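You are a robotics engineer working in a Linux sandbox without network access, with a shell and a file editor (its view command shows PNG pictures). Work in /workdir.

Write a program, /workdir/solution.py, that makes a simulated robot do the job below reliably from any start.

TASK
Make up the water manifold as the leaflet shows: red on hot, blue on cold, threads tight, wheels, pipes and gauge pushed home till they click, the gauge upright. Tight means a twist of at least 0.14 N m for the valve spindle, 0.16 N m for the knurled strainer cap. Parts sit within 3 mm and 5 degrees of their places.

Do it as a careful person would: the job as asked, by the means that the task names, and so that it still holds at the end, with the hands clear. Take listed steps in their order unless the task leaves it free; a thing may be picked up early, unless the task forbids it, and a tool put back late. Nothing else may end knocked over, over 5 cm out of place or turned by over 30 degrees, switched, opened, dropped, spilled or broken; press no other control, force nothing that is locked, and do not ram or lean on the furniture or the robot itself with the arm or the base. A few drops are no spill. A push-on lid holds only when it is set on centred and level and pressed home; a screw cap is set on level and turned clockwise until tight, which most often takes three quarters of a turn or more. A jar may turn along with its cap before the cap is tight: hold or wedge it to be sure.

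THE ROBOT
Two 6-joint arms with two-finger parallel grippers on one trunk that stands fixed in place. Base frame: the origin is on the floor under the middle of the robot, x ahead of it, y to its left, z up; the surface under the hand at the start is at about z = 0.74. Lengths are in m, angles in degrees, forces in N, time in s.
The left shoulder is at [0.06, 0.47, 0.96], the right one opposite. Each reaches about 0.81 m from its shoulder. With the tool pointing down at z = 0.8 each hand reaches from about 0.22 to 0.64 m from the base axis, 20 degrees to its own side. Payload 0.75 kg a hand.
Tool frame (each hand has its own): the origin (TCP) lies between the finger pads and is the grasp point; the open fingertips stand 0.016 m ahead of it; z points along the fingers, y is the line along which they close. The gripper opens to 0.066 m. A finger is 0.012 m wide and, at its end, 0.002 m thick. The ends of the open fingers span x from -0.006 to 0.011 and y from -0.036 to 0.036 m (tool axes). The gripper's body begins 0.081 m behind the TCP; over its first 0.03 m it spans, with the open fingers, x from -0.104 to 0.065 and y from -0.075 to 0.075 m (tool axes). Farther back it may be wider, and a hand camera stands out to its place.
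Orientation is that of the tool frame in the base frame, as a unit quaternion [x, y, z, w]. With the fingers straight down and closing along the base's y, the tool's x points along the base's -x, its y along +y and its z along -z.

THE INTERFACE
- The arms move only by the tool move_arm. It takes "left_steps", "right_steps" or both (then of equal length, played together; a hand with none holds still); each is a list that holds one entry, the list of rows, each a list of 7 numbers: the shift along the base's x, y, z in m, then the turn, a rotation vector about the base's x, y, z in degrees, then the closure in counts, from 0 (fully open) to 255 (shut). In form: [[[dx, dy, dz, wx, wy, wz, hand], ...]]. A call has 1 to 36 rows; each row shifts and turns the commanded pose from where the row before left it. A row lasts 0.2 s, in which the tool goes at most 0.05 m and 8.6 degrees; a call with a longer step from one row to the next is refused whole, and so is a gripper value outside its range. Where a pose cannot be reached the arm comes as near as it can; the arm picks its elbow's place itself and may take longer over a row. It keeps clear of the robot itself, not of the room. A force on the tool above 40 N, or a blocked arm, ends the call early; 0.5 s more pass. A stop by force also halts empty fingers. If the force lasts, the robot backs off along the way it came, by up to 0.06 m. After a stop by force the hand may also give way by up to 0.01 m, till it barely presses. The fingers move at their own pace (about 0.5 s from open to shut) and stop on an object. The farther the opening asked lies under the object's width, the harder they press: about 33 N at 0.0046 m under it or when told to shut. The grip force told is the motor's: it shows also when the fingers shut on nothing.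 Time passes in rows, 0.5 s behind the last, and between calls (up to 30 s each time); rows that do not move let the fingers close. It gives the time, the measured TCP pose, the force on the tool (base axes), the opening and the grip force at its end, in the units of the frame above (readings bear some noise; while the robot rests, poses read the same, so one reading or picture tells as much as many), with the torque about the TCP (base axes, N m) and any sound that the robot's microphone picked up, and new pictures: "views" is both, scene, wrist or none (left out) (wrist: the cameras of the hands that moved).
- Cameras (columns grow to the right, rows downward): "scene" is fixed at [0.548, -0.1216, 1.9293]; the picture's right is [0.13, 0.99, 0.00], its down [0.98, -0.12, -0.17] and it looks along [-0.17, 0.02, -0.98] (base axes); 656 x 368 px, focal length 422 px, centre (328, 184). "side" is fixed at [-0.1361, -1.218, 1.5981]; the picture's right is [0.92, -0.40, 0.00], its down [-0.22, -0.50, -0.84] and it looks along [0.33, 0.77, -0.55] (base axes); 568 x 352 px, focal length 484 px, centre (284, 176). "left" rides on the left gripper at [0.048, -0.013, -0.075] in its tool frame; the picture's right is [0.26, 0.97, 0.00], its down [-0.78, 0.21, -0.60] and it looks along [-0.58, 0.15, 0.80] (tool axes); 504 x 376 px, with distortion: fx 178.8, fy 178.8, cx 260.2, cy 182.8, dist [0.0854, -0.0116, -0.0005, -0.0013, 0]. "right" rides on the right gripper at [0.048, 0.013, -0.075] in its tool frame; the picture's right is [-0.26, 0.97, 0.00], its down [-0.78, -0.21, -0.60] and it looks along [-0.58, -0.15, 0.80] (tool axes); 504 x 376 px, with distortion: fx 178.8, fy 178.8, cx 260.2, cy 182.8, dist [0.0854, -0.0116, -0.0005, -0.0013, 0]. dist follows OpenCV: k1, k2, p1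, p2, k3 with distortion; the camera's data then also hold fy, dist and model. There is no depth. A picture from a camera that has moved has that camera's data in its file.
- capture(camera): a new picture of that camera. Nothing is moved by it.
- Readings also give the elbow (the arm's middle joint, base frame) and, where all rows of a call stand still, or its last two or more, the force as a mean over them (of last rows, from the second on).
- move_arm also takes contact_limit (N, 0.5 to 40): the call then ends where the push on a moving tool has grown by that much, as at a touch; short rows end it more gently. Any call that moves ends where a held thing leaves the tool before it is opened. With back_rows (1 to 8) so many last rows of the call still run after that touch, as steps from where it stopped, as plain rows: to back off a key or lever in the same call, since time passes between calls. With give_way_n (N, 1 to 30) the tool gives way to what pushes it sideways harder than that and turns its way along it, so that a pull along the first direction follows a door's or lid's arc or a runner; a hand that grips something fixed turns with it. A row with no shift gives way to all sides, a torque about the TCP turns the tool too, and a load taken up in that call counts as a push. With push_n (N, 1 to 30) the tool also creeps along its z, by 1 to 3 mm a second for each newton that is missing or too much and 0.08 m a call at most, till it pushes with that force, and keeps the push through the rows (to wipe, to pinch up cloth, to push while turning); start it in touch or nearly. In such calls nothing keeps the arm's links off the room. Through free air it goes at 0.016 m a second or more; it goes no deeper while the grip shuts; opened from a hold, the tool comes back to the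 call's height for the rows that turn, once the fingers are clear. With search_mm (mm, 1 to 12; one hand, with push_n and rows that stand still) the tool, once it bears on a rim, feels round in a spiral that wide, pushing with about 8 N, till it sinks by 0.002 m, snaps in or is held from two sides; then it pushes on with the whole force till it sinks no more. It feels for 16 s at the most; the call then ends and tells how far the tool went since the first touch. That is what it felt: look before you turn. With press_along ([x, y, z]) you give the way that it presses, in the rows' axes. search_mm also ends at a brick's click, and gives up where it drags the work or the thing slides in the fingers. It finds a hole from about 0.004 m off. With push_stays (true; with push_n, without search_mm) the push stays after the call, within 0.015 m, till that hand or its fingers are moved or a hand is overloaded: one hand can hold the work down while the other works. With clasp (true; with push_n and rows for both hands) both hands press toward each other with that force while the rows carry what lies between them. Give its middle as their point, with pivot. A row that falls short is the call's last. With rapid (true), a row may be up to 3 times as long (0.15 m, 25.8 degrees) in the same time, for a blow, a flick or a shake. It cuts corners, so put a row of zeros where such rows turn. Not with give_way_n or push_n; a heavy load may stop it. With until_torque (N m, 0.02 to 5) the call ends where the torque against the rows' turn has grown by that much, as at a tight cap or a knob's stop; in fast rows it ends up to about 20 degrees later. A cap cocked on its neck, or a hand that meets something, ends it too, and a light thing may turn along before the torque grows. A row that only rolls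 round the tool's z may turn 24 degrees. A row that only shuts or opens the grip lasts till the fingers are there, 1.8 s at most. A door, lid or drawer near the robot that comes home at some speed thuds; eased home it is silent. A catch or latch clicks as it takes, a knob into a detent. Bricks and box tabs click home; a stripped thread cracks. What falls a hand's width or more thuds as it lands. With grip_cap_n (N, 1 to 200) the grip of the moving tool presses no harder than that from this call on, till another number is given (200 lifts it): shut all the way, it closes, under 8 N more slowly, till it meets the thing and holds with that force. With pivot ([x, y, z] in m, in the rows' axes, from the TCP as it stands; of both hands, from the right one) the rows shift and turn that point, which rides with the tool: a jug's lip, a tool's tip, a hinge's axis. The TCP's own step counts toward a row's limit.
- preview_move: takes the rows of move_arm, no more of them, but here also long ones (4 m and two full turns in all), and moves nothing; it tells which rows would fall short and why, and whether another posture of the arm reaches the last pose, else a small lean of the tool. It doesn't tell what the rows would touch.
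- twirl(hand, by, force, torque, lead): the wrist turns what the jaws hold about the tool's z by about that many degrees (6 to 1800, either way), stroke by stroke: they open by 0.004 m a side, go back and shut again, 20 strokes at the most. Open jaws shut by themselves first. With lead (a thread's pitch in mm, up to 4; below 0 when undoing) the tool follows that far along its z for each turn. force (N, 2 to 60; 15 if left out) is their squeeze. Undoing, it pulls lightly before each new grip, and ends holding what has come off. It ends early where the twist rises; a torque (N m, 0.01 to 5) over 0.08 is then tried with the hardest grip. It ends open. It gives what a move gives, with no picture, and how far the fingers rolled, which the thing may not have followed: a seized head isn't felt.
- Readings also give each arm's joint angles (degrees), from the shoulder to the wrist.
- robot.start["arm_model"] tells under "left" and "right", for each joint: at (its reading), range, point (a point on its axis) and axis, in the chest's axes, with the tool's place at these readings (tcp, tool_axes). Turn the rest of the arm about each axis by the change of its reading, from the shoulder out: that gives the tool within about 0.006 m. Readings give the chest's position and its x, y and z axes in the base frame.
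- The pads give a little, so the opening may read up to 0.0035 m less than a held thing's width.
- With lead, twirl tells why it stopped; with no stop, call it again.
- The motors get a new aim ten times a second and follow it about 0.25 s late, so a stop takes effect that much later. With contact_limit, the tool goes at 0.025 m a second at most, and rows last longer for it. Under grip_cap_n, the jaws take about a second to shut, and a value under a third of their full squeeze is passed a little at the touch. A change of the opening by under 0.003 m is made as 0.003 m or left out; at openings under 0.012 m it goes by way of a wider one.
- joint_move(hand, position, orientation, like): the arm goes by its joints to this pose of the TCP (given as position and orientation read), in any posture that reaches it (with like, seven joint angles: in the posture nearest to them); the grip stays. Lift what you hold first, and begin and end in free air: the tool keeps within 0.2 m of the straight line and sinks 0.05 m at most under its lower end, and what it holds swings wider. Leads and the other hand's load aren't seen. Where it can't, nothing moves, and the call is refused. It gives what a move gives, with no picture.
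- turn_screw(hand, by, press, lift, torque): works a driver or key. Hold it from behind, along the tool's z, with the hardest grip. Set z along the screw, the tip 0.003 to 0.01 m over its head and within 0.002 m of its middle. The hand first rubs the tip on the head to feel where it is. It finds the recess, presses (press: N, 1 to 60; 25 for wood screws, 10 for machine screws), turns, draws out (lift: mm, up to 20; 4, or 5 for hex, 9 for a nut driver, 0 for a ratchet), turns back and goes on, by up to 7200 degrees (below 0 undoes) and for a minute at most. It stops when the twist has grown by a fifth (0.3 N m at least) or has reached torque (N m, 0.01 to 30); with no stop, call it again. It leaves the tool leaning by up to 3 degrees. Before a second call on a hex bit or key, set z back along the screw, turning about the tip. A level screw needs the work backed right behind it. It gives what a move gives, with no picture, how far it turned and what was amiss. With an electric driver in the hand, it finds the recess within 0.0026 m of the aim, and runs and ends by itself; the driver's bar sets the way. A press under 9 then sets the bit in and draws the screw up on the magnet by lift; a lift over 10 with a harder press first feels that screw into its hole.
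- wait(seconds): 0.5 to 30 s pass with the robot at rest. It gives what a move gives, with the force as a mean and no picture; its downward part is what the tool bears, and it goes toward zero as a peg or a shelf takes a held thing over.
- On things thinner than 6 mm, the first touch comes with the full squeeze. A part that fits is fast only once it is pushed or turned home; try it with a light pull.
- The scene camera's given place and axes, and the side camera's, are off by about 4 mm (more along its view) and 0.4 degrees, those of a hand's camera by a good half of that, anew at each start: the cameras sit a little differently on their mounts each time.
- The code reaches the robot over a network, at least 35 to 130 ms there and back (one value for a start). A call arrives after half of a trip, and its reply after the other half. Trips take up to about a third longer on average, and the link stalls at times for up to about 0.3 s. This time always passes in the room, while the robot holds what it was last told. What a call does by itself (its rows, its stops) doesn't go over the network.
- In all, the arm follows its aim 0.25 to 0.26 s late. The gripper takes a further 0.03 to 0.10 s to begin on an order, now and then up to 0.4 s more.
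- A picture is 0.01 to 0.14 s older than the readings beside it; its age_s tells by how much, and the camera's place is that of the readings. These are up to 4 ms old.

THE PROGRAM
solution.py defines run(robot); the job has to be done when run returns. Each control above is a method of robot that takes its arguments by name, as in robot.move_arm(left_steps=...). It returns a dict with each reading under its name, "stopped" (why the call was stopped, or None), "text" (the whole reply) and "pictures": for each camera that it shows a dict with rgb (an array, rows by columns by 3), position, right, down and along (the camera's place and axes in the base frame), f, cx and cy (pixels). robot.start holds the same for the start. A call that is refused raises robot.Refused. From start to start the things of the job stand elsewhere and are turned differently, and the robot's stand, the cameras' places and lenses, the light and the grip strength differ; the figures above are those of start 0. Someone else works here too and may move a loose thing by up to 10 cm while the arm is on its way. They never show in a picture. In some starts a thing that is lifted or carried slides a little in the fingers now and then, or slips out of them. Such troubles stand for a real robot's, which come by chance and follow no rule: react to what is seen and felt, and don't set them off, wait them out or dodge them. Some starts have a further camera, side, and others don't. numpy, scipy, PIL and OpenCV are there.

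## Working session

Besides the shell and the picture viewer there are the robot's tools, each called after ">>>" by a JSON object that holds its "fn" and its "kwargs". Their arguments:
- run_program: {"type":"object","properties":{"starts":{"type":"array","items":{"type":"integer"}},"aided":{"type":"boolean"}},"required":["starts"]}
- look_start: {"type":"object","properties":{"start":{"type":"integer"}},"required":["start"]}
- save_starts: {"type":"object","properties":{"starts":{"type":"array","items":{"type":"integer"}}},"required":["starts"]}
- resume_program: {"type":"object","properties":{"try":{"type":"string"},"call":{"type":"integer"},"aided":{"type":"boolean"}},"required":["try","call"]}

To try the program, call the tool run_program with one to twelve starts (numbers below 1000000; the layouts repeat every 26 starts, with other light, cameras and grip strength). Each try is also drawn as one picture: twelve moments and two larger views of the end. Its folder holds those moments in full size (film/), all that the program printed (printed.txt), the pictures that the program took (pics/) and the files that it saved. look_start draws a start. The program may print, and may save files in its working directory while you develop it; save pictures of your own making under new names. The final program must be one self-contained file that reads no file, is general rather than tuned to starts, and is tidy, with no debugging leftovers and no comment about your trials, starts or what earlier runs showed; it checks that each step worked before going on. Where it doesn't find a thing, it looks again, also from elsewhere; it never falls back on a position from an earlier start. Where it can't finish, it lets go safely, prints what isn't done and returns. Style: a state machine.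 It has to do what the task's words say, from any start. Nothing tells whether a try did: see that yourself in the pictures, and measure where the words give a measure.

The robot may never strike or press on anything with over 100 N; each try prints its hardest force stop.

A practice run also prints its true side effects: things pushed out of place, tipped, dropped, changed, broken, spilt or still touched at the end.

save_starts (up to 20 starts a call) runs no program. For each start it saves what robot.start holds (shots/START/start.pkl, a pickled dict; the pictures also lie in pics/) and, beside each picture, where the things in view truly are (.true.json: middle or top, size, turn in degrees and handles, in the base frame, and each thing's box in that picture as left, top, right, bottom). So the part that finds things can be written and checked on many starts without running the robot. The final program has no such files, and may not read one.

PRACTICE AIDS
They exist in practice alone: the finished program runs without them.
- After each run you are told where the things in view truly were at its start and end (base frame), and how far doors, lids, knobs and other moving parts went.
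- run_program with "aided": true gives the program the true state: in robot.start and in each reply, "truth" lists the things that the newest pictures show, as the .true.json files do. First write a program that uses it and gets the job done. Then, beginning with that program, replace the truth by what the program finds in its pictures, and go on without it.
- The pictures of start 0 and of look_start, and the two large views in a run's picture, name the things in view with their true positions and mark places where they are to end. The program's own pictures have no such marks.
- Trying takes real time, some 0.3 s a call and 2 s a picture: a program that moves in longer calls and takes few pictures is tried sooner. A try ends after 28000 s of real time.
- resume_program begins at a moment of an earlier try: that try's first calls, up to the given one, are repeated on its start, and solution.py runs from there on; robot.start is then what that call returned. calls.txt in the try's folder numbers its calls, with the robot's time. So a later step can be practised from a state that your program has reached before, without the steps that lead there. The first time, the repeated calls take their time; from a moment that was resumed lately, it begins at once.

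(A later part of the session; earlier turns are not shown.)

>>> {"fn": "run_program", "kwargs": {"starts": [1000,1001,1002,1003,1004,1005,1006,1007,1008,1009,1010,1011]}}

```text
start 1000: the program ran to its end; ended at 1621 s after 1190 calls; force stops 0; side effects: none; picture: runs/038_start1000/film.png
truly, at the start (base frame, m): mesh strainer middle [0.396, -0.489, 0.787], turned -59.0 degrees; valve spindle middle [0.461, -0.144, 0.752], turned -139.0 degrees; red handwheel middle [0.605, 0.224, 0.751], turned -124.0 degrees; red pipe tail middle [0.387, 0.187, 0.754], turned -90.0 degrees; valve spindle middle [0.388, -0.25, 0.752], turned -21.0 degrees; red handwheel middle [0.557, 0.146, 0.751], turned -67.0 degrees; red pipe tail middle [0.387, 0.281, 0.754], turned -90.0 degrees; valve spindle middle [0.389, -0.625, 0.752], turned -172.0 degrees; blue handwheel middle [0.444, -0.059, 0.751], turned 25.0 degrees; blue pipe tail middle [0.387, 0.137, 0.754], turned -90.0 degrees; valve spindle middle [0.355, -0.314, 0.752], turned -89.0 degrees; blue handwheel middle [0.703, 0.214, 0.751], turned -177.0 degrees; blue pipe tail middle [0.387, 0.235, 0.754], turned -90.0 degrees; knurled strainer cap middle [0.473, -0.499, 0.773], turned -71.0 degrees; pressure gauge middle [0.629, -0.401, 0.763], turned -15.0 degrees
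truly, at the end (base frame, m): mesh strainer middle [0.564, -0.29, 0.817], turned -89.0 degrees; valve spindle middle [0.565, -0.01, 0.828], turned 111.0 degrees; red handwheel middle [0.565, 0.055, 0.849], turned -104.0 degrees; red pipe tail middle [0.484, -0.01, 0.785], turned -90.0 degrees; valve spindle middle [0.565, 0.055, 0.828], turned 93.0 degrees; red handwheel middle [0.565, -0.01, 0.849], turned -15.0 degrees; red pipe tail middle [0.484, 0.055, 0.785], turned -90.0 degrees; blue handwheel middle [0.565, -0.09, 0.849], turned 136.0 degrees; blue pipe tail middle [0.484, -0.09, 0.785], turned -90.0 degrees; valve spindle middle [0.565, -0.09, 0.828], turned -91.0 degrees; blue handwheel middle [0.565, -0.155, 0.849], turned 121.0 degrees; blue pipe tail middle [0.484, -0.155, 0.785], turned -90.0 degrees; knurled strainer cap middle [0.565, -0.29, 0.843], turned 142.0 degrees; pressure gauge middle [0.565, -0.222, 0.827], turned -89.0 degrees; folded orange t-shirt middle [0.495, 0.688, 0.769], turned -89.0 degrees; folded orange t-shirt middle [0.491, 0.678, 0.749], turned -91.0 degrees
spindle 2: done
spindle 1: done
insert: the right arm stopped (right hand): the held thing left the tool; the commanded pose is now the measured one
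spindle 3: done
spindle 4: done
red wheel 2: done
red wheel 1: done
blue wheel 3: done
blue wheel 4: done
strainer: done
strainer cap: done
gauge: done
red pipe 2: done
red pipe 1: done
blue pipe 3: done
blue pipe 4: done
The manifold is made up.

start 1001: the program ran to its end; ended at 1779 s after 1221 calls; force stops 0; side effects: none; picture: runs/038_start1001/film.png
truly, at the start (base frame, m): mesh strainer middle [0.398, -0.413, 0.787], turned -75.0 degrees; valve spindle middle [0.482, 0.017, 0.752], turned 125.0 degrees; red handwheel middle [0.305, 0.084, 0.751], turned 84.0 degrees; red pipe tail middle [0.387, 0.287, 0.754], turned -90.0 degrees; valve spindle middle [0.415, -0.008, 0.752], turned 158.0 degrees; red handwheel middle [0.483, 0.179, 0.751], turned -68.0 degrees; red pipe tail middle [0.387, 0.381, 0.754], turned -90.0 degrees; valve spindle middle [0.288, -0.358, 0.752], turned -14.0 degrees; blue handwheel middle [0.509, 0.273, 0.751], turned 105.0 degrees; blue pipe tail middle [0.387, 0.237, 0.754], turned -90.0 degrees; valve spindle middle [0.473, -0.121, 0.752], turned 25.0 degrees; blue handwheel middle [0.433, 0.101, 0.751], turned 172.0 degrees; blue pipe tail middle [0.387, 0.335, 0.754], turned -90.0 degrees; knurled strainer cap middle [0.467, -0.419, 0.773], turned -73.0 degrees; pressure gauge middle [0.382, -0.108, 0.763], turned -134.0 degrees; folded orange t-shirt middle [0.495, 0.788, 0.769], turned -89.0 degrees
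truly, at the end (base frame, m): mesh strainer middle [0.565, -0.19, 0.817], turned 32.0 degrees; valve spindle middle [0.565, 0.155, 0.828], turned 0.0 degrees; red handwheel middle [0.565, 0.09, 0.849], turned 166.0 degrees; red pipe tail middle [0.484, 0.09, 0.785], turned -90.0 degrees; valve spindle middle [0.565, 0.01, 0.828], turned 69.0 degrees; red handwheel middle [0.565, 0.155, 0.849], turned -76.0 degrees; red pipe tail middle [0.484, 0.155, 0.785], turned -90.0 degrees; valve spindle middle [0.565, 0.09, 0.828], turned 105.0 degrees; blue handwheel middle [0.565, -0.055, 0.849], turned 166.0 degrees; blue pipe tail middle [0.484, 0.01, 0.785], turned -90.0 degrees; valve spindle middle [0.565, -0.055, 0.828], turned 74.0 degrees; blue handwheel middle [0.565, 0.01, 0.849], turned 74.0 degrees; blue pipe tail middle [0.484, -0.055, 0.785], turned -90.0 degrees; knurled strainer cap middle [0.565, -0.19, 0.843], turned 152.0 degrees; pressure gauge middle [0.565, -0.122, 0.827], turned -91.0 degrees
spindle 3: done
spindle 4: done
close_in: the spindle is not where it was
close_in: the spindle is not where it was
spindle 2: done
spindle 1: done
blue wheel 3: done
blue wheel 4: done
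red wheel 2: done
red wheel 1: done
strainer: done
strainer cap: done
gauge: done
blue pipe 3: done
blue pipe 4: done
red pipe 2: done
red pipe 1: done
The manifold is made up.

start 1002: the program ran to its end; ended at 1664 s after 1218 calls; force stops 0; side effects: none; picture: runs/038_start1002/film.png
truly, at the start (base frame, m): mesh strainer middle [0.425, -0.459, 0.787], turned -91.0 degrees; valve spindle middle [0.627, -0.349, 0.752], turned 54.0 degrees; red handwheel middle [0.316, 0.112, 0.751], turned -168.0 degrees; red pipe tail middle [0.387, 0.237, 0.754], turned -90.0 degrees; valve spindle middle [0.434, -0.154, 0.752], turned -141.0 degrees; red handwheel middle [0.439, 0.102, 0.751], turned -123.0 degrees; red pipe tail middle [0.387, 0.331, 0.754], turned -90.0 degrees; valve spindle middle [0.315, -0.414, 0.752], turned -156.0 degrees; blue handwheel middle [0.693, 0.173, 0.751], turned -20.0 degrees; blue pipe tail middle [0.387, 0.187, 0.754], turned -90.0 degrees; valve spindle middle [0.456, -0.245, 0.752], turned 163.0 degrees; blue handwheel middle [0.424, -0.029, 0.751], turned -6.0 degrees; blue pipe tail middle [0.387, 0.285, 0.754], turned -90.0 degrees; knurled strainer cap middle [0.487, -0.458, 0.773], turned -110.0 degrees; pressure gauge middle [0.373, -0.581, 0.763], turned -99.0 degrees
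truly, at the end (base frame, m): mesh strainer middle [0.565, -0.24, 0.818], turned 164.0 degrees; valve spindle middle [0.565, -0.105, 0.828], turned 60.0 degrees; red handwheel middle [0.565, 0.105, 0.849], turned -75.0 degrees; red pipe tail middle [0.484, 0.04, 0.785], turned -90.0 degrees; valve spindle middle [0.565, -0.04, 0.828], turned 90.0 degrees; red handwheel middle [0.565, 0.04, 0.849], turned 149.0 degrees; red pipe tail middle [0.484, 0.105, 0.785], turned -90.0 degrees; valve spindle middle [0.565, 0.105, 0.828], turned 30.0 degrees; blue handwheel middle [0.565, -0.105, 0.849], turned -135.0 degrees; blue pipe tail middle [0.484, -0.04, 0.785], turned -90.0 degrees; valve spindle middle [0.565, 0.04, 0.828], turned 90.0 degrees; blue handwheel middle [0.565, -0.04, 0.849], turned -76.0 degrees; blue pipe tail middle [0.484, -0.105, 0.785], turned -90.0 degrees; knurled strainer cap middle [0.565, -0.24, 0.843], turned 105.0 degrees; pressure gauge middle [0.565, -0.172, 0.827], turned -90.0 degrees; folded orange t-shirt middle [0.495, 0.738, 0.769], turned -89.0 degrees
spindle 3: done
spindle 2: done
spindle 4: done
spindle 1: done
blue wheel 3: done
red wheel 2: done
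blue wheel 4: done
red wheel 1: done
strainer: done
strainer cap: done
gauge: done
blue pipe 3: done
red pipe 2: done
blue pipe 4: done
red pipe 1: done
The manifold is made up.

start 1003: the program ran to its end; ended at 1642 s after 1228 calls; force stops 0; side effects: none; picture: runs/038_start1003/film.png
truly, at the start (base frame, m): mesh strainer middle [0.342, -0.458, 0.787], turned -98.0 degrees; valve spindle middle [0.282, -0.548, 0.752], turned -113.0 degrees; red handwheel middle [0.616, 0.031, 0.751], turned -115.0 degrees; red pipe tail middle [0.337, 0.237, 0.754], turned -90.0 degrees; valve spindle middle [0.591, -0.358, 0.752], turned -78.0 degrees; red handwheel middle [0.61, 0.245, 0.751], turned -7.0 degrees; red pipe tail middle [0.337, 0.331, 0.754], turned -90.0 degrees; valve spindle middle [0.393, -0.118, 0.752], turned 77.0 degrees; blue handwheel middle [0.461, 0.215, 0.751], turned 168.0 degrees; blue pipe tail middle [0.337, 0.187, 0.754], turned -90.0 degrees; valve spindle middle [0.291, -0.162, 0.752], turned 139.0 degrees; blue handwheel middle [0.302, 0.419, 0.751], turned 171.0 degrees; blue pipe tail middle [0.337, 0.285, 0.754], turned -90.0 degrees; knurled strainer cap middle [0.425, -0.451, 0.773], turned -98.0 degrees; pressure gauge middle [0.29, -0.268, 0.763], turned 111.0 degrees
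truly, at the end (base frame, m): mesh strainer middle [0.514, -0.241, 0.817], turned 125.0 degrees; valve spindle middle [0.515, 0.105, 0.828], turned 1.0 degrees; red handwheel middle [0.515, 0.105, 0.849], turned -121.0 degrees; red pipe tail middle [0.434, 0.105, 0.785], turned -90.0 degrees; valve spindle middle [0.515, 0.04, 0.828], turned 104.0 degrees; red handwheel middle [0.515, 0.04, 0.849], turned -15.0 degrees; red pipe tail middle [0.434, 0.04, 0.785], turned -90.0 degrees; valve spindle middle [0.515, -0.105, 0.828], turned 75.0 degrees; blue handwheel middle [0.515, -0.04, 0.849], turned -120.0 degrees; blue pipe tail middle [0.434, -0.105, 0.785], turned -90.0 degrees; valve spindle middle [0.515, -0.04, 0.828], turned 102.0 degrees; blue handwheel middle [0.515, -0.105, 0.849], turned -137.0 degrees; blue pipe tail middle [0.434, -0.04, 0.785], turned -90.0 degrees; knurled strainer cap middle [0.515, -0.24, 0.843], turned -162.0 degrees; pressure gauge middle [0.515, -0.172, 0.827], turned -90.0 degrees; folded orange t-shirt middle [0.445, 0.738, 0.769], turned -89.0 degrees
spindle 3: done
spindle 2: done
spindle 4: done
spindle 1: done
blue wheel 3: done
red wheel 2: done
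blue wheel 4: done
red wheel 1: done
strainer: done
strainer cap: done
gauge: done
blue pipe 3: done
red pipe 2: done
blue pipe 4: done
red pipe 1: done
The manifold is made up.

start 1004: the program ran to its end; ended at 1687 s after 1185 calls; force stops 0; side effects: none; picture: runs/038_start1004/film.png
truly, at the start (base frame, m): mesh strainer middle [0.333, -0.404, 0.787], turned -86.0 degrees; valve spindle middle [0.375, 0.073, 0.752], turned -132.0 degrees; red handwheel middle [0.62, 0.169, 0.751], turned -116.0 degrees; red pipe tail middle [0.337, 0.287, 0.754], turned -90.0 degrees; valve spindle middle [0.433, -0.208, 0.752], turned -76.0 degrees; red handwheel middle [0.585, 0.031, 0.751], turned 18.0 degrees; red pipe tail middle [0.337, 0.381, 0.754], turned -90.0 degrees; valve spindle middle [0.555, -0.53, 0.752], turned 112.0 degrees; blue handwheel middle [0.502, 0.264, 0.751], turned 74.0 degrees; blue pipe tail middle [0.337, 0.237, 0.754], turned -90.0 degrees; valve spindle middle [0.396, 0.005, 0.752], turned 175.0 degrees; blue handwheel middle [0.43, 0.44, 0.751], turned -18.0 degrees; blue pipe tail middle [0.337, 0.335, 0.754], turned -90.0 degrees; knurled strainer cap middle [0.438, -0.356, 0.773], turned -74.0 degrees; pressure gauge middle [0.408, -0.123, 0.763], turned -109.0 degrees
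truly, at the end (base frame, m): mesh strainer middle [0.515, -0.19, 0.817], turned -69.0 degrees; valve spindle middle [0.515, 0.09, 0.828], turned 80.0 degrees; red handwheel middle [0.515, 0.155, 0.849], turned -137.0 degrees; red pipe tail middle [0.434, 0.155, 0.785], turned -90.0 degrees; valve spindle middle [0.515, -0.055, 0.828], turned 99.0 degrees; red handwheel middle [0.515, 0.09, 0.849], turned 45.0 degrees; red pipe tail middle [0.434, 0.09, 0.785], turned -90.0 degrees; valve spindle middle [0.515, 0.155, 0.828], turned 3.0 degrees; blue handwheel middle [0.515, 0.01, 0.849], turned 121.0 degrees; blue pipe tail middle [0.434, 0.01, 0.785], turned -90.0 degrees; valve spindle middle [0.515, 0.01, 0.828], turned 94.0 degrees; blue handwheel middle [0.515, -0.055, 0.849], turned 46.0 degrees; blue pipe tail middle [0.434, -0.055, 0.785], turned -90.0 degrees; knurled strainer cap middle [0.515, -0.19, 0.843], turned 63.0 degrees; pressure gauge middle [0.515, -0.122, 0.827], turned -90.0 degrees; folded orange t-shirt middle [0.445, 0.788, 0.769], turned -89.0 degrees
spindle 3: done
spindle 4: done
spindle 2: done
spindle 1: done
blue wheel 3: done
blue wheel 4: done
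red wheel 2: done
red wheel 1: done
strainer: done
strainer cap: done
gauge: done
blue pipe 3: done
blue pipe 4: done
red pipe 2: done
red pipe 1: done
The manifold is made up.

start 1005: the program ran to its end; ended at 1603 s after 1181 calls; force stops 0; side effects: none; picture: runs/038_start1005/film.png
truly, at the start (base frame, m): mesh strainer middle [0.422, -0.352, 0.787], turned -112.0 degrees; valve spindle middle [0.348, 0.113, 0.752], turned -22.0 degrees; red handwheel middle [0.492, 0.376, 0.751], turned 124.0 degrees; red pipe tail middle [0.387, 0.337, 0.754], turned -90.0 degrees; valve spindle middle [0.273, -0.068, 0.752], turned -106.0 degrees; red handwheel middle [0.442, 0.178, 0.751], turned 44.0 degrees; red pipe tail middle [0.387, 0.431, 0.754], turned -90.0 degrees; valve spindle middle [0.458, -0.441, 0.752], turned 40.0 degrees; blue handwheel middle [0.295, 0.317, 0.751], turned 33.0 degrees; blue pipe tail middle [0.387, 0.287, 0.754], turned -90.0 degrees; valve spindle middle [0.619, -0.291, 0.752], turned 82.0 degrees; blue handwheel middle [0.569, 0.479, 0.751], turned 150.0 degrees; blue pipe tail middle [0.387, 0.385, 0.754], turned -90.0 degrees; knurled strainer cap middle [0.498, -0.296, 0.773], turned -89.0 degrees; pressure gauge middle [0.424, -0.005, 0.763], turned -34.0 degrees
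truly, at the end (base frame, m): mesh strainer middle [0.565, -0.141, 0.817], turned -157.0 degrees; valve spindle middle [0.565, 0.06, 0.828], turned 88.0 degrees; red handwheel middle [0.565, 0.14, 0.849], turned -166.0 degrees; red pipe tail middle [0.484, 0.205, 0.785], turned -90.0 degrees; valve spindle middle [0.565, 0.205, 0.828], turned 1.0 degrees; red handwheel middle [0.565, 0.205, 0.849], turned -61.0 degrees; red pipe tail middle [0.484, 0.14, 0.785], turned -90.0 degrees; blue handwheel middle [0.565, 0.06, 0.849], turned 135.0 degrees; blue pipe tail middle [0.484, -0.005, 0.785], turned -90.0 degrees; blue handwheel middle [0.565, -0.005, 0.849], turned 8.0 degrees; blue pipe tail middle [0.484, 0.06, 0.785], turned -90.0 degrees; knurled strainer cap middle [0.565, -0.14, 0.843], turned -95.0 degrees; pressure gauge middle [0.565, -0.072, 0.827], turned -90.0 degrees
spindle 4: done
spindle 3: done
spindle 2: done
spindle 1: done
blue wheel 4: done
blue wheel 3: done
red wheel 2: done
red wheel 1: done
strainer: done
close_in: the cap is not where it was
strainer cap: done
gauge: done
blue pipe 4: done
blue pipe 3: done
red pipe 2: done
red pipe 1: done
The manifold is made up.

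start 1006: the program ran to its end; ended at 1882 s after 1313 calls; force stops 0; side effects: none; picture: runs/038_start1006/film.png
truly, at the start (base frame, m): mesh strainer middle [0.402, -0.398, 0.787], turned -91.0 degrees; valve spindle middle [0.418, -0.171, 0.752], turned -172.0 degrees; red handwheel middle [0.375, 0.085, 0.751], turned 31.0 degrees; red pipe tail middle [0.387, 0.287, 0.754], turned -90.0 degrees; valve spindle middle [0.351, -0.219, 0.752], turned -66.0 degrees; red handwheel middle [0.491, 0.42, 0.751], turned -91.0 degrees; red pipe tail middle [0.387, 0.381, 0.754], turned -90.0 degrees; valve spindle middle [0.333, 0.007, 0.752], turned 14.0 degrees; blue handwheel middle [0.329, 0.161, 0.751], turned -22.0 degrees; blue pipe tail middle [0.387, 0.237, 0.754], turned -90.0 degrees; valve spindle middle [0.63, -0.113, 0.752], turned 25.0 degrees; blue handwheel middle [0.561, 0.312, 0.751], turned 139.0 degrees; blue pipe tail middle [0.387, 0.335, 0.754], turned -90.0 degrees; knurled strainer cap middle [0.489, -0.356, 0.773], turned -108.0 degrees; pressure gauge middle [0.426, -0.084, 0.763], turned 103.0 degrees
truly, at the end (base frame, m): mesh strainer middle [0.565, -0.191, 0.817], turned 172.0 degrees; valve spindle middle [0.565, -0.055, 0.828], turned 80.0 degrees; red handwheel middle [0.565, 0.09, 0.849], turned 104.0 degrees; red pipe tail middle [0.484, 0.09, 0.785], turned -90.0 degrees; valve spindle middle [0.565, 0.01, 0.828], turned 148.0 degrees; red handwheel middle [0.565, 0.155, 0.849], turned -45.0 degrees; red pipe tail middle [0.484, 0.155, 0.785], turned -90.0 degrees; valve spindle middle [0.565, 0.09, 0.828], turned 106.0 degrees; blue handwheel middle [0.565, -0.055, 0.849], turned -44.0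 degrees; blue pipe tail middle [0.484, 0.01, 0.785], turned -90.0 degrees; valve spindle middle [0.565, 0.155, 0.828], turned -30.0 degrees; blue handwheel middle [0.565, 0.01, 0.849], turned -166.0 degrees; blue pipe tail middle [0.484, -0.055, 0.785], turned -90.0 degrees; knurled strainer cap middle [0.565, -0.19, 0.843], turned 10.0 degrees; pressure gauge middle [0.565, -0.122, 0.827], turned -91.0 degrees
spindle 3: done
spindle 4: done
spindle 2: done
spindle 1: done
blue wheel 3: done
blue wheel 4: done
red wheel 2: done
red wheel 1: done
strainer: done
strainer cap: done
gauge: done
blue pipe 3: done
blue pipe 4: done
red pipe 2: done
red pipe 1: done
The manifold is made up.

start 1007: the program ran to its end; ended at 1828 s after 1317 calls; force stops 0; side effects: none; picture: runs/038_start1007/film.png
truly, at the start (base frame, m): mesh strainer middle [0.448, -0.298, 0.787], turned -101.0 degrees; valve spindle middle [0.33, 0.07, 0.752], turned -174.0 degrees; red handwheel middle [0.352, 0.233, 0.751], turned 45.0 degrees; red pipe tail middle [0.337, 0.387, 0.754], turned -90.0 degrees; valve spindle middle [0.428, -0.01, 0.752], turned 145.0 degrees; red handwheel middle [0.697, 0.342, 0.751], turned 163.0 degrees; red pipe tail middle [0.337, 0.481, 0.754], turned -90.0 degrees; valve spindle middle [0.298, -0.006, 0.752], turned -47.0 degrees; blue handwheel middle [0.528, 0.384, 0.751], turned 65.0 degrees; blue pipe tail middle [0.337, 0.337, 0.754], turned -90.0 degrees; valve spindle middle [0.402, 0.094, 0.752], turned 28.0 degrees; blue handwheel middle [0.595, 0.354, 0.751], turned -39.0 degrees; blue pipe tail middle [0.337, 0.435, 0.754], turned -90.0 degrees; knurled strainer cap middle [0.385, -0.307, 0.773], turned -78.0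 degrees; pressure gauge middle [0.578, 0.059, 0.763], turned 88.0 degrees
truly, at the end (base frame, m): mesh strainer middle [0.515, -0.09, 0.817], turned -99.0 degrees; valve spindle middle [0.515, 0.045, 0.828], turned 75.0 degrees; red handwheel middle [0.515, 0.19, 0.849], turned 31.0 degrees; red pipe tail middle [0.434, 0.255, 0.785], turned -90.0 degrees; valve spindle middle [0.515, 0.255, 0.828], turned 34.0 degrees; red handwheel middle [0.515, 0.255, 0.849], turned 134.0 degrees; red pipe tail middle [0.434, 0.19, 0.785], turned -90.0 degrees; valve spindle middle [0.515, 0.11, 0.828], turned 63.0 degrees; blue handwheel middle [0.515, 0.045, 0.849], turned 76.0 degrees; blue pipe tail middle [0.434, 0.045, 0.785], turned -90.0 degrees; valve spindle middle [0.515, 0.19, 0.828], turned -27.0 degrees; blue handwheel middle [0.515, 0.11, 0.849], turned -43.0 degrees; blue pipe tail middle [0.434, 0.11, 0.785], turned -90.0 degrees; knurled strainer cap middle [0.515, -0.09, 0.843], turned 78.0 degrees; pressure gauge middle [0.515, -0.022, 0.827], turned -91.0 degrees
close_in: the gauge is not where it was
spindle 4: done
spindle 3: done
spindle 2: done
spindle 1: done
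blue wheel 4: done
blue wheel 3: done
red wheel 2: done
red wheel 1: done
strainer: done
strainer cap: done
gauge: done
blue pipe 4: done
blue pipe 3: done
red pipe 2: done
red pipe 1: done
The manifold is made up.

start 1008: the program ran to its end; ended at 1510 s after 1159 calls; force stops 0; side effects: none; picture: runs/038_start1008/film.png
truly, at the start (base frame, m): mesh strainer middle [0.488, -0.415, 0.787], turned -88.0 degrees; valve spindle middle [0.294, -0.417, 0.752], turned -37.0 degrees; red handwheel middle [0.416, 0.03, 0.751], turned 76.0 degrees; red pipe tail middle [0.387, 0.187, 0.754], turned -90.0 degrees; valve spindle middle [0.475, -0.169, 0.752], turned -110.0 degrees; red handwheel middle [0.493, 0.371, 0.751], turned 75.0 degrees; red pipe tail middle [0.387, 0.281, 0.754], turned -90.0 degrees; valve spindle middle [0.595, -0.485, 0.752], turned 63.0 degrees; blue handwheel middle [0.296, -0.217, 0.751], turned 134.0 degrees; blue pipe tail middle [0.387, 0.137, 0.754], turned -90.0 degrees; valve spindle middle [0.363, -0.212, 0.752], turned 18.0 degrees; blue handwheel middle [0.335, -0.068, 0.751], turned -80.0 degrees; blue pipe tail middle [0.387, 0.235, 0.754], turned -90.0 degrees; knurled strainer cap middle [0.448, -0.511, 0.773], turned -93.0 degrees; pressure gauge middle [0.444, -0.283, 0.763], turned -11.0 degrees
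truly, at the end (base frame, m): mesh strainer middle [0.565, -0.291, 0.817], turned 108.0 degrees; valve spindle middle [0.565, -0.155, 0.828], turned 117.0 degrees; red handwheel middle [0.565, -0.01, 0.849], turned 120.0 degrees; red pipe tail middle [0.484, -0.01, 0.785], turned -90.0 degrees; valve spindle middle [0.565, -0.01, 0.828], turned 136.0 degrees; red handwheel middle [0.565, 0.055, 0.849], turned 91.0 degrees; red pipe tail middle [0.484, 0.055, 0.785], turned -90.0 degrees; valve spindle middle [0.565, -0.09, 0.828], turned 92.0 degrees; blue handwheel middle [0.565, -0.09, 0.849], turned 31.0 degrees; blue pipe tail middle [0.484, -0.155, 0.785], turned -90.0 degrees; valve spindle middle [0.565, 0.055, 0.828], turned 99.0 degrees; blue handwheel middle [0.565, -0.155, 0.849], turned -105.0 degrees; blue pipe tail middle [0.484, -0.09, 0.785], turned -90.0 degrees; knurled strainer cap middle [0.565, -0.29, 0.843], turned 147.0 degrees; pressure gauge middle [0.565, -0.222, 0.827], turned -90.0 degrees; folded orange t-shirt middle [0.495, 0.688, 0.769], turned -89.0 degrees
spindle 2: done
spindle 1: done
spindle 3: done
spindle 4: done
red wheel 2: done
red wheel 1: done
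blue wheel 3: done
blue wheel 4: done
strainer: done
strainer cap: done
gauge: done
red pipe 2: done
red pipe 1: done
blue pipe 3: done
blue pipe 4: done
The manifold is made up.

start 1009: the program ran to its end; ended at 1781 s after 1252 calls; force stops 0; side effects: none; picture: runs/038_start1009/film.png
truly, at the start (base frame, m): mesh strainer middle [0.426, -0.286, 0.787], turned -81.0 degrees; valve spindle middle [0.344, 0.022, 0.752], turned -85.0 degrees; red handwheel middle [0.472, 0.45, 0.751], turned 126.0 degrees; red pipe tail middle [0.337, 0.337, 0.754], turned -90.0 degrees; valve spindle middle [0.556, 0.142, 0.755], turned 20.0 degrees; red handwheel middle [0.586, 0.301, 0.751], turned -111.0 degrees; red pipe tail middle [0.337, 0.431, 0.754], turned -90.0 degrees; valve spindle middle [0.554, -0.014, 0.755], turned 82.0 degrees; blue handwheel middle [0.582, 0.454, 0.751], turned 54.0 degrees; blue pipe tail middle [0.337, 0.287, 0.754], turned -90.0 degrees; valve spindle middle [0.305, -0.072, 0.752], turned -158.0 degrees; blue handwheel middle [0.328, 0.212, 0.751], turned 50.0 degrees; blue pipe tail middle [0.337, 0.385, 0.754], turned -90.0 degrees; knurled strainer cap middle [0.429, -0.346, 0.773], turned -69.0 degrees; pressure gauge middle [0.518, -0.324, 0.763], turned 106.0 degrees
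truly, at the end (base frame, m): mesh strainer middle [0.515, -0.14, 0.817], turned -52.0 degrees; valve spindle middle [0.515, -0.005, 0.828], turned 90.0 degrees; red handwheel middle [0.515, 0.14, 0.849], turned 15.0 degrees; red pipe tail middle [0.434, 0.14, 0.785], turned -90.0 degrees; valve spindle middle [0.515, 0.205, 0.828], turned -61.0 degrees; red handwheel middle [0.515, 0.205, 0.849], turned -180.0 degrees; red pipe tail middle [0.434, 0.205, 0.785], turned -90.0 degrees; valve spindle middle [0.515, 0.14, 0.828], turned 31.0 degrees; blue handwheel middle [0.515, -0.005, 0.849], turned 74.0 degrees; blue pipe tail middle [0.434, -0.005, 0.785], turned -90.0 degrees; valve spindle middle [0.515, 0.06, 0.828], turned 76.0 degrees; blue handwheel middle [0.515, 0.06, 0.849], turned -119.0 degrees; blue pipe tail middle [0.434, 0.06, 0.785], turned -90.0 degrees; knurled strainer cap middle [0.515, -0.14, 0.843], turned -47.0 degrees; pressure gauge middle [0.515, -0.072, 0.827], turned -90.0 degrees
spindle 4: done
spindle 3: done
spindle 2: done
spindle 1: done
blue wheel 4: done
blue wheel 3: done
red wheel 2: done
red wheel 1: done
strainer: done
strainer cap: done
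gauge: done
blue pipe 4: done
blue pipe 3: done
red pipe 2: done
red pipe 1: done
The manifold is made up.

start 1010: the program ran to its end; ended at 2186 s after 1222 calls; force stops 0; side effects: none; picture: runs/038_start1010/film.png
truly, at the start (base frame, m): mesh strainer middle [0.371, -0.41, 0.787], turned -98.0 degrees; valve spindle middle [0.463, -0.222, 0.752], turned 75.0 degrees; red handwheel middle [0.497, 0.245, 0.751], turned -102.0 degrees; red pipe tail middle [0.387, 0.287, 0.754], turned -90.0 degrees; valve spindle middle [0.394, -0.047, 0.752], turned -36.0 degrees; red handwheel middle [0.384, 0.1, 0.751], turned -58.0 degrees; red pipe tail middle [0.387, 0.381, 0.754], turned -90.0 degrees; valve spindle middle [0.428, -0.115, 0.752], turned 113.0 degrees; blue handwheel middle [0.624, 0.319, 0.751], turned -11.0 degrees; blue pipe tail middle [0.387, 0.237, 0.754], turned -90.0 degrees; valve spindle middle [0.308, -0.276, 0.752], turned 155.0 degrees; blue handwheel middle [0.281, 0.204, 0.751], turned -135.0 degrees; blue pipe tail middle [0.387, 0.335, 0.754], turned -90.0 degrees; knurled strainer cap middle [0.443, -0.414, 0.773], turned -102.0 degrees; pressure gauge middle [0.372, -0.511, 0.763], turned -151.0 degrees
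truly, at the end (base frame, m): mesh strainer middle [0.566, -0.19, 0.817], turned 69.0 degrees; valve spindle middle [0.565, 0.09, 0.828], turned 16.0 degrees; red handwheel middle [0.565, 0.09, 0.849], turned 16.0 degrees; red pipe tail middle [0.484, 0.155, 0.785], turned -90.0 degrees; valve spindle middle [0.565, 0.01, 0.828], turned 119.0 degrees; red handwheel middle [0.565, 0.155, 0.849], turned -59.0 degrees; red pipe tail middle [0.484, 0.09, 0.785], turned -90.0 degrees; valve spindle middle [0.565, -0.055, 0.828], turned 94.0 degrees; blue handwheel middle [0.565, 0.01, 0.849], turned 16.0 degrees; blue pipe tail middle [0.387, 0.237, 0.754], turned -90.0 degrees; valve spindle middle [0.565, 0.155, 0.828], turned 6.0 degrees; blue handwheel middle [0.565, -0.055, 0.849], turned 149.0 degrees; blue pipe tail middle [0.484, 0.01, 0.785], turned -90.0 degrees; knurled strainer cap middle [0.565, -0.19, 0.843], turned 21.0 degrees; pressure gauge middle [0.565, -0.122, 0.827], turned -89.0 degrees
spindle 3: done
spindle 4: done
spindle 2: done
spindle 1: done
blue wheel 3: done
blue wheel 4: done
red wheel 2: done
red wheel 1: done
strainer: done
strainer cap: done
gauge: done
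blue pipe 3: done
choose: no blue pipe can be taken
red pipe 2: done
red pipe 1: done
choose: no blue pipe can be taken
choose: no blue pipe can be taken
choose: no blue pipe can be taken
choose: no blue pipe can be taken
Not done: blue pipe 4

start 1011: the program ran to its end; ended at 1564 s after 1101 calls; force stops 0; side effects: none; picture: runs/038_start1011/film.png
truly, at the start (base frame, m): mesh strainer middle [0.358, -0.463, 0.787], turned -106.0 degrees; valve spindle middle [0.428, -0.208, 0.752], turned 56.0 degrees; red handwheel middle [0.612, 0.19, 0.751], turned 122.0 degrees; red pipe tail middle [0.337, 0.237, 0.754], turned -90.0 degrees; valve spindle middle [0.281, -0.134, 0.752], turned -84.0 degrees; red handwheel middle [0.418, 0.094, 0.751], turned -74.0 degrees; red pipe tail middle [0.337, 0.331, 0.754], turned -90.0 degrees; valve spindle middle [0.35, -0.607, 0.752], turned -4.0 degrees; blue handwheel middle [0.37, -0.141, 0.751], turned -91.0 degrees; blue pipe tail middle [0.337, 0.187, 0.754], turned -90.0 degrees; valve spindle middle [0.403, -0.069, 0.752], turned 9.0 degrees; blue handwheel middle [0.335, 0.053, 0.751], turned 178.0 degrees; blue pipe tail middle [0.337, 0.285, 0.754], turned -90.0 degrees; knurled strainer cap middle [0.44, -0.473, 0.773], turned -101.0 degrees; pressure gauge middle [0.436, -0.305, 0.763], turned -164.0 degrees; leaflet middle [0.716, -0.181, 0.873], turned -89.0 degrees
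truly, at the end (base frame, m): mesh strainer middle [0.514, -0.241, 0.817], turned 116.0 degrees; valve spindle middle [0.515, -0.105, 0.828], turned 117.0 degrees; red handwheel middle [0.515, 0.04, 0.849], turned 120.0 degrees; red pipe tail middle [0.434, 0.105, 0.785], turned -90.0 degrees; valve spindle middle [0.515, 0.105, 0.828], turned -13.0 degrees; red handwheel middle [0.515, 0.105, 0.849], turned -180.0 degrees; red pipe tail middle [0.434, 0.04, 0.785], turned -90.0 degrees; valve spindle middle [0.515, 0.04, 0.828], turned 100.0 degrees; blue handwheel middle [0.515, -0.105, 0.849], turned -90.0 degrees; blue pipe tail middle [0.434, -0.04, 0.785], turned -90.0 degrees; valve spindle middle [0.515, -0.04, 0.828], turned 93.0 degrees; blue handwheel middle [0.515, -0.04, 0.849], turned 120.0 degrees; blue pipe tail middle [0.434, -0.105, 0.785], turned -90.0 degrees; knurled strainer cap middle [0.515, -0.24, 0.843], turned -1.0 degrees; pressure gauge middle [0.515, -0.172, 0.827], turned -90.0 degrees; folded orange t-shirt middle [0.445, 0.738, 0.769], turned -89.0 degrees
spindle 2: done
spindle 3: done
spindle 1: done
spindle 4: done
red wheel 2: done
blue wheel 3: done
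red wheel 1: done
blue wheel 4: done
strainer: done
strainer cap: done
gauge: done
red pipe 2: done
blue pipe 3: done
red pipe 1: done
blue pipe 4: done
The manifold is made up.
```

```bash
cd /workdir && ls runs/038_start1010 && ls runs/038_start1010/pics | wc -l && ls runs/038_start1010/pics | grep png | tr '\n' ' ' | cut -c1-6000; cat src/m6_find.py
```

```text
calls.txt
film
film.png
pics
printed.txt
solution.py
372
000_left.png 000_right.png 000_scene.png 000_side.png 003_scene.png 005_left.png 008_left.png 011_left.png 014_left.png 016_left.png 019_left.png 021_left.png 025_right.png 028_right.png 031_right.png 033_right.png 036_right.png 040_right.png 042_right.png 045_scene.png 048_right.png 052_left.png 054_left.png 058_left.png 062_left.png 066_left.png 070_left.png 074_right.png 076_right.png 080_left.png 082_left.png 086_right.png 091_right.png 093_right.png 098_right.png 1002_right.png 1004_right.png 1006_right.png 1011_right.png 1017_right.png 106_right.png 108_right.png 1099_right.png 1101_right.png 1103_right.png 1105_right.png 1110_right.png 1114_right.png 1116_right.png 1118_right.png 111_right.png 1123_right.png 1133_right.png 1137_left.png 1139_left.png 1144_left.png 1148_left.png 1150_left.png 1152_left.png 1159_left.png 1169_left.png 1171_scene.png 1173_left.png 1176_left.png 1178_left.png 1183_left.png 1187_left.png 1189_left.png 118_right.png 1191_left.png 1200_left.png 1212_left.png 1217_left.png 1219_left.png 1224_left.png 1227_left.png 1229_left.png 1231_left.png 1238_left.png 1240_left.png 1247_left.png 1249_left.png 1258_left.png 126_left.png 1271_left.png 1273_scene.png 1275_left.png 1277_scene.png 1279_left.png 1281_scene.png 1283_left.png 1285_scene.png 1287_left.png 245_left.png 250_right.png 252_right.png 259_right.png 261_right.png 272_right.png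 275_left.png 278_left.png 283_right.png 285_right.png 292_right.png 295_right.png 297_right.png 299_right.png 307_right.png 315_right.png 428_right.png 433_right.png 435_right.png 440_right.png 442_right.png 454_right.png 459_left.png 461_left.png 470_left.png 475_left.png 477_left.png 479_left.png 485_left.png 493_left.png 612_left.png 616_right.png 618_right.png 623_right.png 626_right.png 636_right.png 640_left.png 642_left.png 652_left.png 657_left.png 659_left.png 661_left.png 665_left.png 673_left.png 781_left.png 785_left.png 787_left.png 795_left.png 799_left.png 801_left.png 803_left.png 809_left.png 822_left.png 825_left.png 827_left.png 833_left.png 835_left.png 845_left.png 849_right.png 851_right.png 856_right.png 859_right.png 861_right.png 863_right.png 869_right.png 881_right.png 885_left.png 887_left.png 896_left.png 900_left.png 902_left.png 904_left.png 908_left.png 916_left.png 920_left.png 922_left.png 927_left.png 930_left.png 932_left.png 934_left.png 940_left.png 952_left.png 956_right.png 958_right.png 963_right.png 966_right.png 968_right.png 970_right.png 978_right.png 985_right.png 989_right.png 991_right.png 999_right.png 
# ---------------------------------------------------------------- finding things

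UNKNOWN = 0.5
SURE, NEAR, FAR = 0.45, 0.24, 0.33


def ramp(x, low, high):
    return np.clip((x - low) / (high - low), 0, 1)


def cover(view, clouds, grow=0):
    """The pixels covered by the convex bodies that these clouds of points outline."""
    mask = np.zeros(view.rgb.shape[:2], np.uint8)
    for points in clouds:
        points = points[view.pose.local(points)[:, 2] > 8 * MM]
        if len(points) > 2:
            cv2.fillConvexPoly(mask, cv2.convexHull(np.round(view.project(points)).astype(np.int32)), 1)
    return cv2.dilate(mask, disc(grow)) > 0


def clouds_of(solids, pose):
    return [pose.apply(solid.corners(4)) for solid in solids]


def bench_places(cell):
    return lattice(*(np.arange(low, high, cell) for low, high in zip(BENCH_LOW, BENCH_HIGH)), [TABLE_Z])


def tint_maps(view):
    """How much each pixel looks like each material, judged against the colour of the bench's wood."""
    red, green, blue = cv2.split(np.log(cv2.GaussianBlur(view.image, (0, 0), 0.6) + 8))
    places = bench_places(6 * MM)
    columns, rows = (np.unique(view.project(places[view.shows(places)]) // 4, axis=0).astype(int) * 4).T
    u, v = (c - np.median(c[rows, columns]) if len(rows) else c for c in (red - green, blue - green))
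    maps = {'red': ramp(u, 0.2, 0.4) * ramp(v, -0.4, -0.2), 'blue': ramp(v, 0.38, 0.55),
            'brass': ramp(-u - v, 0.05, 0.15) * ramp(-v, -0.3, -0.15)}
    maps['steel'] = ramp(0.86 * v - 0.5 * u, 0.07, 0.2) * (1 - np.maximum.reduce(list(maps.values())))
    return maps


class Search:
    """Looks for loose parts in one view: by their colours first, then by their edges."""

    def __init__(self, view, bench):
        self.view, self.bench, self.others = view, bench, bench.assembly() + view.carried
        self.edges, self.tints = edge_maps(view, 1.0), tint_maps(view)
        known = clouds_of(MANIFOLD.solids[1:], bench.manifold)
        for shape, pose in self.others[1:] + bench.leaflet + [(BRINK, bench.table.shifted(-Z * 12 * MM))]:
            known += clouds_of(shape.solids, pose)
        if view.tool:
            known += [view.tool.apply((FINGER_SKIN + Y * view.opening / 2) * [1, sign, 1]) for sign in (1, -1)]
        hidden = cover(view, known, 1)
        hidden[[0, -1]] = hidden[:, [0, -1]] = True
        self.tints['steel'][cover(view, clouds_of(MANIFOLD.solids[:1], bench.manifold), 1)] = UNKNOWN
        for tint in self.tints.values():
            tint[hidden] = UNKNOWN

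    def shares(self, kind, poses):
        return [self.view.lookup(self.tints[tint], poses.apply(points)).mean(-1) for tint, points in kind.patches]

    def colour(self, kind, poses):
        return np.prod(self.shares(kind, poses), 0) ** (1 / len(kind.patches))

    def seeds(self, kind, rest, places):
        """The few poses at these places whose colours match best, and stand out from what is around them."""
        tinted = np.maximum.reduce([self.tints[tint] for tint, _ in kind.patches])
        up = Z * kind.resting(rest, 0 * Z, 0).apply(kind.coloured).mean(0)
        places = places[self.view.lookup(cv2.dilate(tinted, disc(4)), places + up) > UNKNOWN + 0.1]
        yaws = np.radians(np.arange(0, 360 if rest[0] % 180 else 1, 10 if kind.shape is PIPE else 20))
        scores = np.array([self.colour(kind, kind.resting(rest, places, yaw)) for yaw in yaws])
        halo = raised(polygon(12, np.abs(kind.shape.corners[:, 0]).max() + 14 * MM), 0)
        around = self.view.lookup(tinted, (places + up)[:, None] + halo).mean(1)
        rank, found = (scores.max(0) > UNKNOWN + 0.03) * (scores.max(0) - 0.7 * around), []
        while len(rank) and rank.max() > 0.2 and len(found) < (10 if kind.shape is SPINDLE else 5):
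            k = rank.argmax()
            found.append(kind.resting(rest, places[k], yaws[scores[:, k].argmax()]))
            rank[np.linalg.norm(places - places[k], axis=1) < 0.02] = 0
        return found

    def refine(self, kind, pose, reach, turns, propped=False, known=False):
        """The part that matches best within that reach of the pose and at these turns from it.

        A propped part may rest on something else, at another height and tilt. A known part is told by its edges,
        even where its colours are in the shade.
        """
        view, shape, middle = self.view, kind.shape, pose.apply(kind.shape.middle)
        distance = norm(middle - view.pose.p)
        steps = np.linspace(-reach, reach, 2 * int(reach * view.focal[0] / distance) + 3)
        poses = [pose.turned(rot_z(turn * DEG), middle) for turn in turns]
        doubts = [(1.0, doubt_of([3, 3, 1.5 if shape is PIPE else 0.7], [0.7, 0.7, 6]), (2, 1.5, 1, 1))]
        doubts += [(0.85, doubt_of(6, 10), (3, 3, 2, 2, 1.5, 1, 1))] * (propped and distance < NEAR)
        found = Part(kind, pose, 0.0, False)
        for start in likeliest(view, self.edges, shape, poses, lattice(steps, steps, [0]), self.others,
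                               lambda moved: 0.5 * self.colour(kind, moved), 2 + len(poses) // 9):
            for weight, doubt, spreads in doubts:
                fit = fit_edges([view], shape, start, doubt, spreads, self.others)
                shown = min(view.shows(fit.pose.apply(points)).mean() for _, points in kind.patches)
                share = min(1.0, 0.3 + shown, fit.count / (0.6 * len(shape.edges(start.local(view.pose.p)))))
                colour = max(self.colour(kind, fit.pose), UNKNOWN * (known and fit.score > 0.55))
                score = weight * fit.score * np.sqrt(colour * share)
                if score > found.score and self.possible(fit.pose.apply(shape.corners)):
                    found = Part(kind, fit.pose, float(score), False)
        clear = distance < NEAR and view.framed(found.pose.apply(shape.corners)).mean() > 0.95
        if clear and shape is WHEEL:
            found.score *= 1 - 2.5 * self.spill(found)
        clear = clear and (not kind.socket or self.check_ends(found))
        found.sure = bool(clear and found.score > SURE and max(self.shares(kind, found.pose)) > UNKNOWN + 0.05)
        return found

    def possible(self, corners):
        return corners[:, 2].min() > TABLE_Z - 6 * MM and MANIFOLD.depth(self.bench.manifold.local(corners)) < 5 * MM

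    def spill(self, part):
        """The share of the part's surroundings that has its colour too."""
        clouds = clouds_of(part.kind.shape.solids, part.pose)
        around = cover(self.view, clouds, 5) & ~cover(self.view, clouds, 2)
        return float((self.tints[part.kind.patches[0][0]][around] > UNKNOWN).sum() / (around.sum() + 1))

    def check_ends(self, part):
        """Turns the part over if its socket is at the other end; gives whether it shows which end that is."""
        view, pose, middle = self.view, part.pose, part.kind.shape.middle
        facing = unit(pose.local(view.pose.p) - middle)[2]
        face = middle * (1 + np.sign(facing))
        hole, rim = (pose.apply(face + raised(polygon(12, r * MM), 0)) for r in part.kind.socket)
        if abs(facing) < 0.25 or not view.shows(hole, self.others).all():
            return False
        hole, rim = (view.sample(view.project(points)[None])[0].sum(1) for points in (hole, rim))
        if (hole.min() < 0.6 * np.median(rim)) != (facing < 0):
            part.pose = pose @ Pose(2 * middle, rot_x(np.pi))
        return True

    def turns(self, kind, pose):
        if abs(pose.axis[2]) > 0.7:
            return kind.spins / DEG
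        if kind.shape is PIPE:
            return [-5, 0, 5, 175, 180, 185]
        return range(-60, 61, 20) if kind is STRAINERS else range(0, 360, 20 if self.view.tool else 30)

    def plain(self, part):
        """Whether the part would show well in this view."""
        others = self.others + [(other.kind.shape, other.pose) for other in self.bench.loose
                                if other.sure and other is not part]
        points = part.pose.apply(part.kind.coloured)
        return norm(part.middle - self.view.pose.p) < NEAR and self.view.shows(points, others).mean() > 0.8

    def parts(self, kinds, least, fallen):
        """The parts of these kinds that score at least so much; those of the fallen kinds may lie any way up."""
        places, known = bench_places(4 * MM), [part for part in self.bench.loose if part.kind in kinds]
        if self.view.tool:
            places = places[np.linalg.norm(places - self.view.pose.p, axis=1) < FAR]
            known = [part for part in known if norm(part.middle - self.view.pose.p) < FAR]
        on_table = (self.bench.table.local(places)[:, :2] > 10 * MM).all(1)
        places = self.bench.dropped(places[on_table & self.view.framed(places)])
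        seeds = [(part.kind, part.pose, part.sure) for part in known]
        for kind in kinds:
            for rest in kind.rests + kind.falls if kind in fallen else kind.rests[:1]:
                seeds += [(kind, seed, False) for seed in self.seeds(kind, rest, places)]
        found = [self.refine(kind, seed, 6 * MM, self.turns(kind, seed), kind in fallen, sure)
                 for kind, seed, sure in seeds]
        kept, taken = [], np.zeros(self.view.rgb.shape[:2], bool)
        for part in sorted(found, key=lambda p: -p.score * (1.3 if p.kind.shape is PIPE else 1)
                           * (0.85 if is_tumbled(p.kind, p.pose) else 1)):
            own = cover(self.view, clouds_of(part.kind.shape.solids, part.pose))
            if part.score > least and own.any() and taken[own].mean() < 0.45:
                kept.append(part)
                taken |= own
        return kept


def find_table(view, manifold):
    """The table's corner on the near right, where its wood ends on the way out from the manifold."""
    plan = Plan(view, TABLE_Z, (0.15, BENCH_LOW[1]), (manifold.p[0] + 0.1, manifold.p[1] + 0.2), 3 * MM)
    grey = plan.view_of(view.image.mean(2))
    other = (plan.view_of(tint_maps(view)['steel']) > 0.5) | (grey < 0.4 * np.median(grey[plan.valid]))
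    corner = []
    for axis, limit in ((0, manifold.p[0] - 0.1), (1, manifold.p[1] - 0.42)):
        along = plan.points[..., axis].mean(1 - axis)
        share = (other & plan.valid).sum(1 - axis) / (plan.valid.sum(1 - axis) + 1)
        corner.append(along[(share > 0.7) & (along < limit)].max(initial=along[0]))
    return Pose([*corner, TABLE_Z])


def find_board(view, manifold):
    """The drilled board's pose from the overhead picture: its dark holes first, then its edges."""
    places = bench_places(3 * MM)
    holes = places[:, None] + np.array([s.frame.p + Z * s.z1 for s in BOARD.solids[1:]]) @ manifold.R.T
    grey = cv2.blur(cv2.cvtColor(view.rgb, cv2.COLOR_RGB2GRAY), (3, 3))
    darkness = view.lookup(1 - grey / (cv2.medianBlur(grey, 15) + 1.0), holes)
    pose = Pose(places[np.clip(darkness, 0, 0.4).sum(1).argmax()], manifold.R)
    fit = fit_edges([view], BOARD, pose, doubt_of([5, 5, 0.1], [0.1, 0.1, 2]))
    return fit.pose if fit.score > 0.2 else None


def find_leaflet(view, manifold):
    """A wedge that holds the leaflet, which stands behind the manifold and leans away from it."""
    plan = Plan(view, TABLE_Z, (manifold.p[0] + 0.05, BENCH_LOW[1] + 0.1), (1.0, BENCH_HIGH[1]), 3 * MM)
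    paper = plan.view_of(tint_maps(view)['steel']) > 0.3
    paper = cv2.morphologyEx(paper.astype(np.uint8), cv2.MORPH_OPEN, disc(2))
    paper = cv2.morphologyEx(cv2.morphologyEx(paper, cv2.MORPH_CLOSE, disc(3)), cv2.MORPH_OPEN, disc(11))
    for sheet in sorted(plan.blobs(paper > 0, 0.008), key=lambda blob: norm(blob.mean(0) - manifold.p))[:1]:
        hull = sheet[ConvexHull(sheet[:, :2]).vertices]
        sides = np.roll(hull, -1, 0) - hull
        foot = sides[np.argmax(-sides[:, 1] * (np.abs(sides[:, 0]) < 0.6 * np.abs(sides[:, 1])))]
        axes = rot_z(heading(foot) + np.pi / 2)
        hem = sheet @ axes
        hem = hem[hem[:, 0] < hem[:, 0].min() + 0.05]
        low, high = hem.min(0), hem.max(0)
        wedge = Solid(0, (high[1] - low[1]) / MM, np.array([[0., 0], [130, -265], [200, 0]]), axes=ALONG_BAR)
        return [(Shape([wedge], 500), Pose(axes @ low, axes))]
    return []


def find_held(view, kind, expected, others):
    """The fit of a part in the fingers, where it may have slid or pivoted."""
    tool, shape, maps = view.tool, kind.shape, edge_maps(view, 1.2)
    pad = tool.apply(pad_point())
    poses = [(expected @ Pose(R=rot_z(spin))).turned(to_matrix(tool.R[:, 1] * pivot * DEG), pad)
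             for spin in kind.spins for pivot in range(-30, 31, 6)]
    shifts = lattice(np.arange(-12, 13, 1.5), [0], np.arange(-12, 13, 1.5)) * MM @ tool.R.T
    starts = likeliest(view, maps, shape, poses, shifts, others,
                       lambda moved: -5 * np.linalg.norm(moved.p - expected.p, axis=1))
    doubt = doubt_of([2, 2, 2], [3, 4, 3], tool.R)
    kept = fit_edges([view], shape, expected, doubt, (3, 2, 1.5, 1, 1, 1), others)
    slid = max((fit_edges([view], shape, start, doubt, (2, 1.5, 1, 1), others) for start in starts),
               key=lambda fit: fit.score, default=kept)
    return slid if slid.score > kept.score + 0.06 else kept


def steadied(pose, gripped, shape, eye):
    """A picture tells least along its line of sight; there the part is taken to stand where it was gripped."""
    middle = pose.apply(shape.middle)
    sight, weight = unit(middle - eye), np.linalg.inv(doubt_of([0.6, 0.6, 2], 1, pose.R)[:3, :3])
    shift = sight @ weight @ (gripped.apply(shape.middle) - middle) / (sight @ weight @ sight + (1.5 * MM) ** -2)
    return pose.shifted(sight * np.clip(shift, -2.5 * MM, 2.5 * MM))


def find_seated(view, job, manifold, others):
    """The fit of the job's part in its seat, at whatever depth it stands."""
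    kind, seat = job.kind, manifold @ job.seat
    poses = [manifold @ job.pose @ Pose(R=rot_z(spin)) for spin in kind.spins]
    shifts = np.arange(-8, 8.1, 1)[:, None] * MM * seat.axis
    starts = likeliest(view, edge_maps(view, 1.0), kind.shape, poses, shifts, others, lambda moved: 0)
    doubt = doubt_of([1, 1, 3], [1.5, 1.5, 6], seat.R)
    return max((fit_edges([view], kind.shape, start, doubt, (2, 1.5, 1, 1), others) for start in starts),
               key=lambda fit: fit.score, default=Fit(None))


def dial_marks():
    """Points on the needle, and on all that is printed on the dial, in the gauge's frame."""
    rays = np.array([[np.cos(a), np.sin(a)] for a in np.radians([225, 157.5, 90, 22.5, -45])])
    needle = np.arange(2, 17)[:, None] * rays[0]
    ticks = np.vstack([r * rays for r in (17.5, 18.2, 19, 19.7, 20.4)])
    figures = np.vstack([11.7 * rays + shift for shift in polygon(4, 1.2)] + [lattice(range(-5, 6, 2), [-14])])
    return raised(needle, 45.1) * MM, raised(np.vstack([needle, ticks, figures]), 45.1) * MM


def read_dial(view, pose):
    """The gauge's pose, spun about its axis till the print on its dial matches; None if that is not clear."""
    needle, marks = dial_marks()
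    red, green, _ = cv2.split(np.log(cv2.GaussianBlur(view.image, (0, 0), 0.6) + 8))
    tries = lattice(np.arange(0, 360, 1.0), *[np.arange(-1.5, 1.6, 0.5)] * 2, [0])
    poses = pose @ Pose(tries[:, 1:] * MM, rot_z(tries[:, 0] * DEG))
    face = pose.apply(raised(np.vstack([polygon(24, r) for r in (6, 10, 14, 18)]), 45.1) * MM)
    if view.shows(face).mean() < 0.8:
        return None
    white = np.percentile(view.sample(view.project(face)[None], green), 70)
    ink, redness = np.clip(white - green, 0, 0.35), red - green
    scores = (view.sample(view.project(poses.apply(marks)), ink).mean(1)
              + 0.5 * view.sample(view.project(poses.apply(needle)), redness).mean(1))
    best = scores.argmax()
    rival = scores[np.abs(wrap(tries[:, 0] - tries[best, 0], 360)) > 15].max()
    if scores[best] - rival < 0.2 * (scores[best] - np.median(scores)):
        return None
    return Pose(pose.p, poses.R[best])
```

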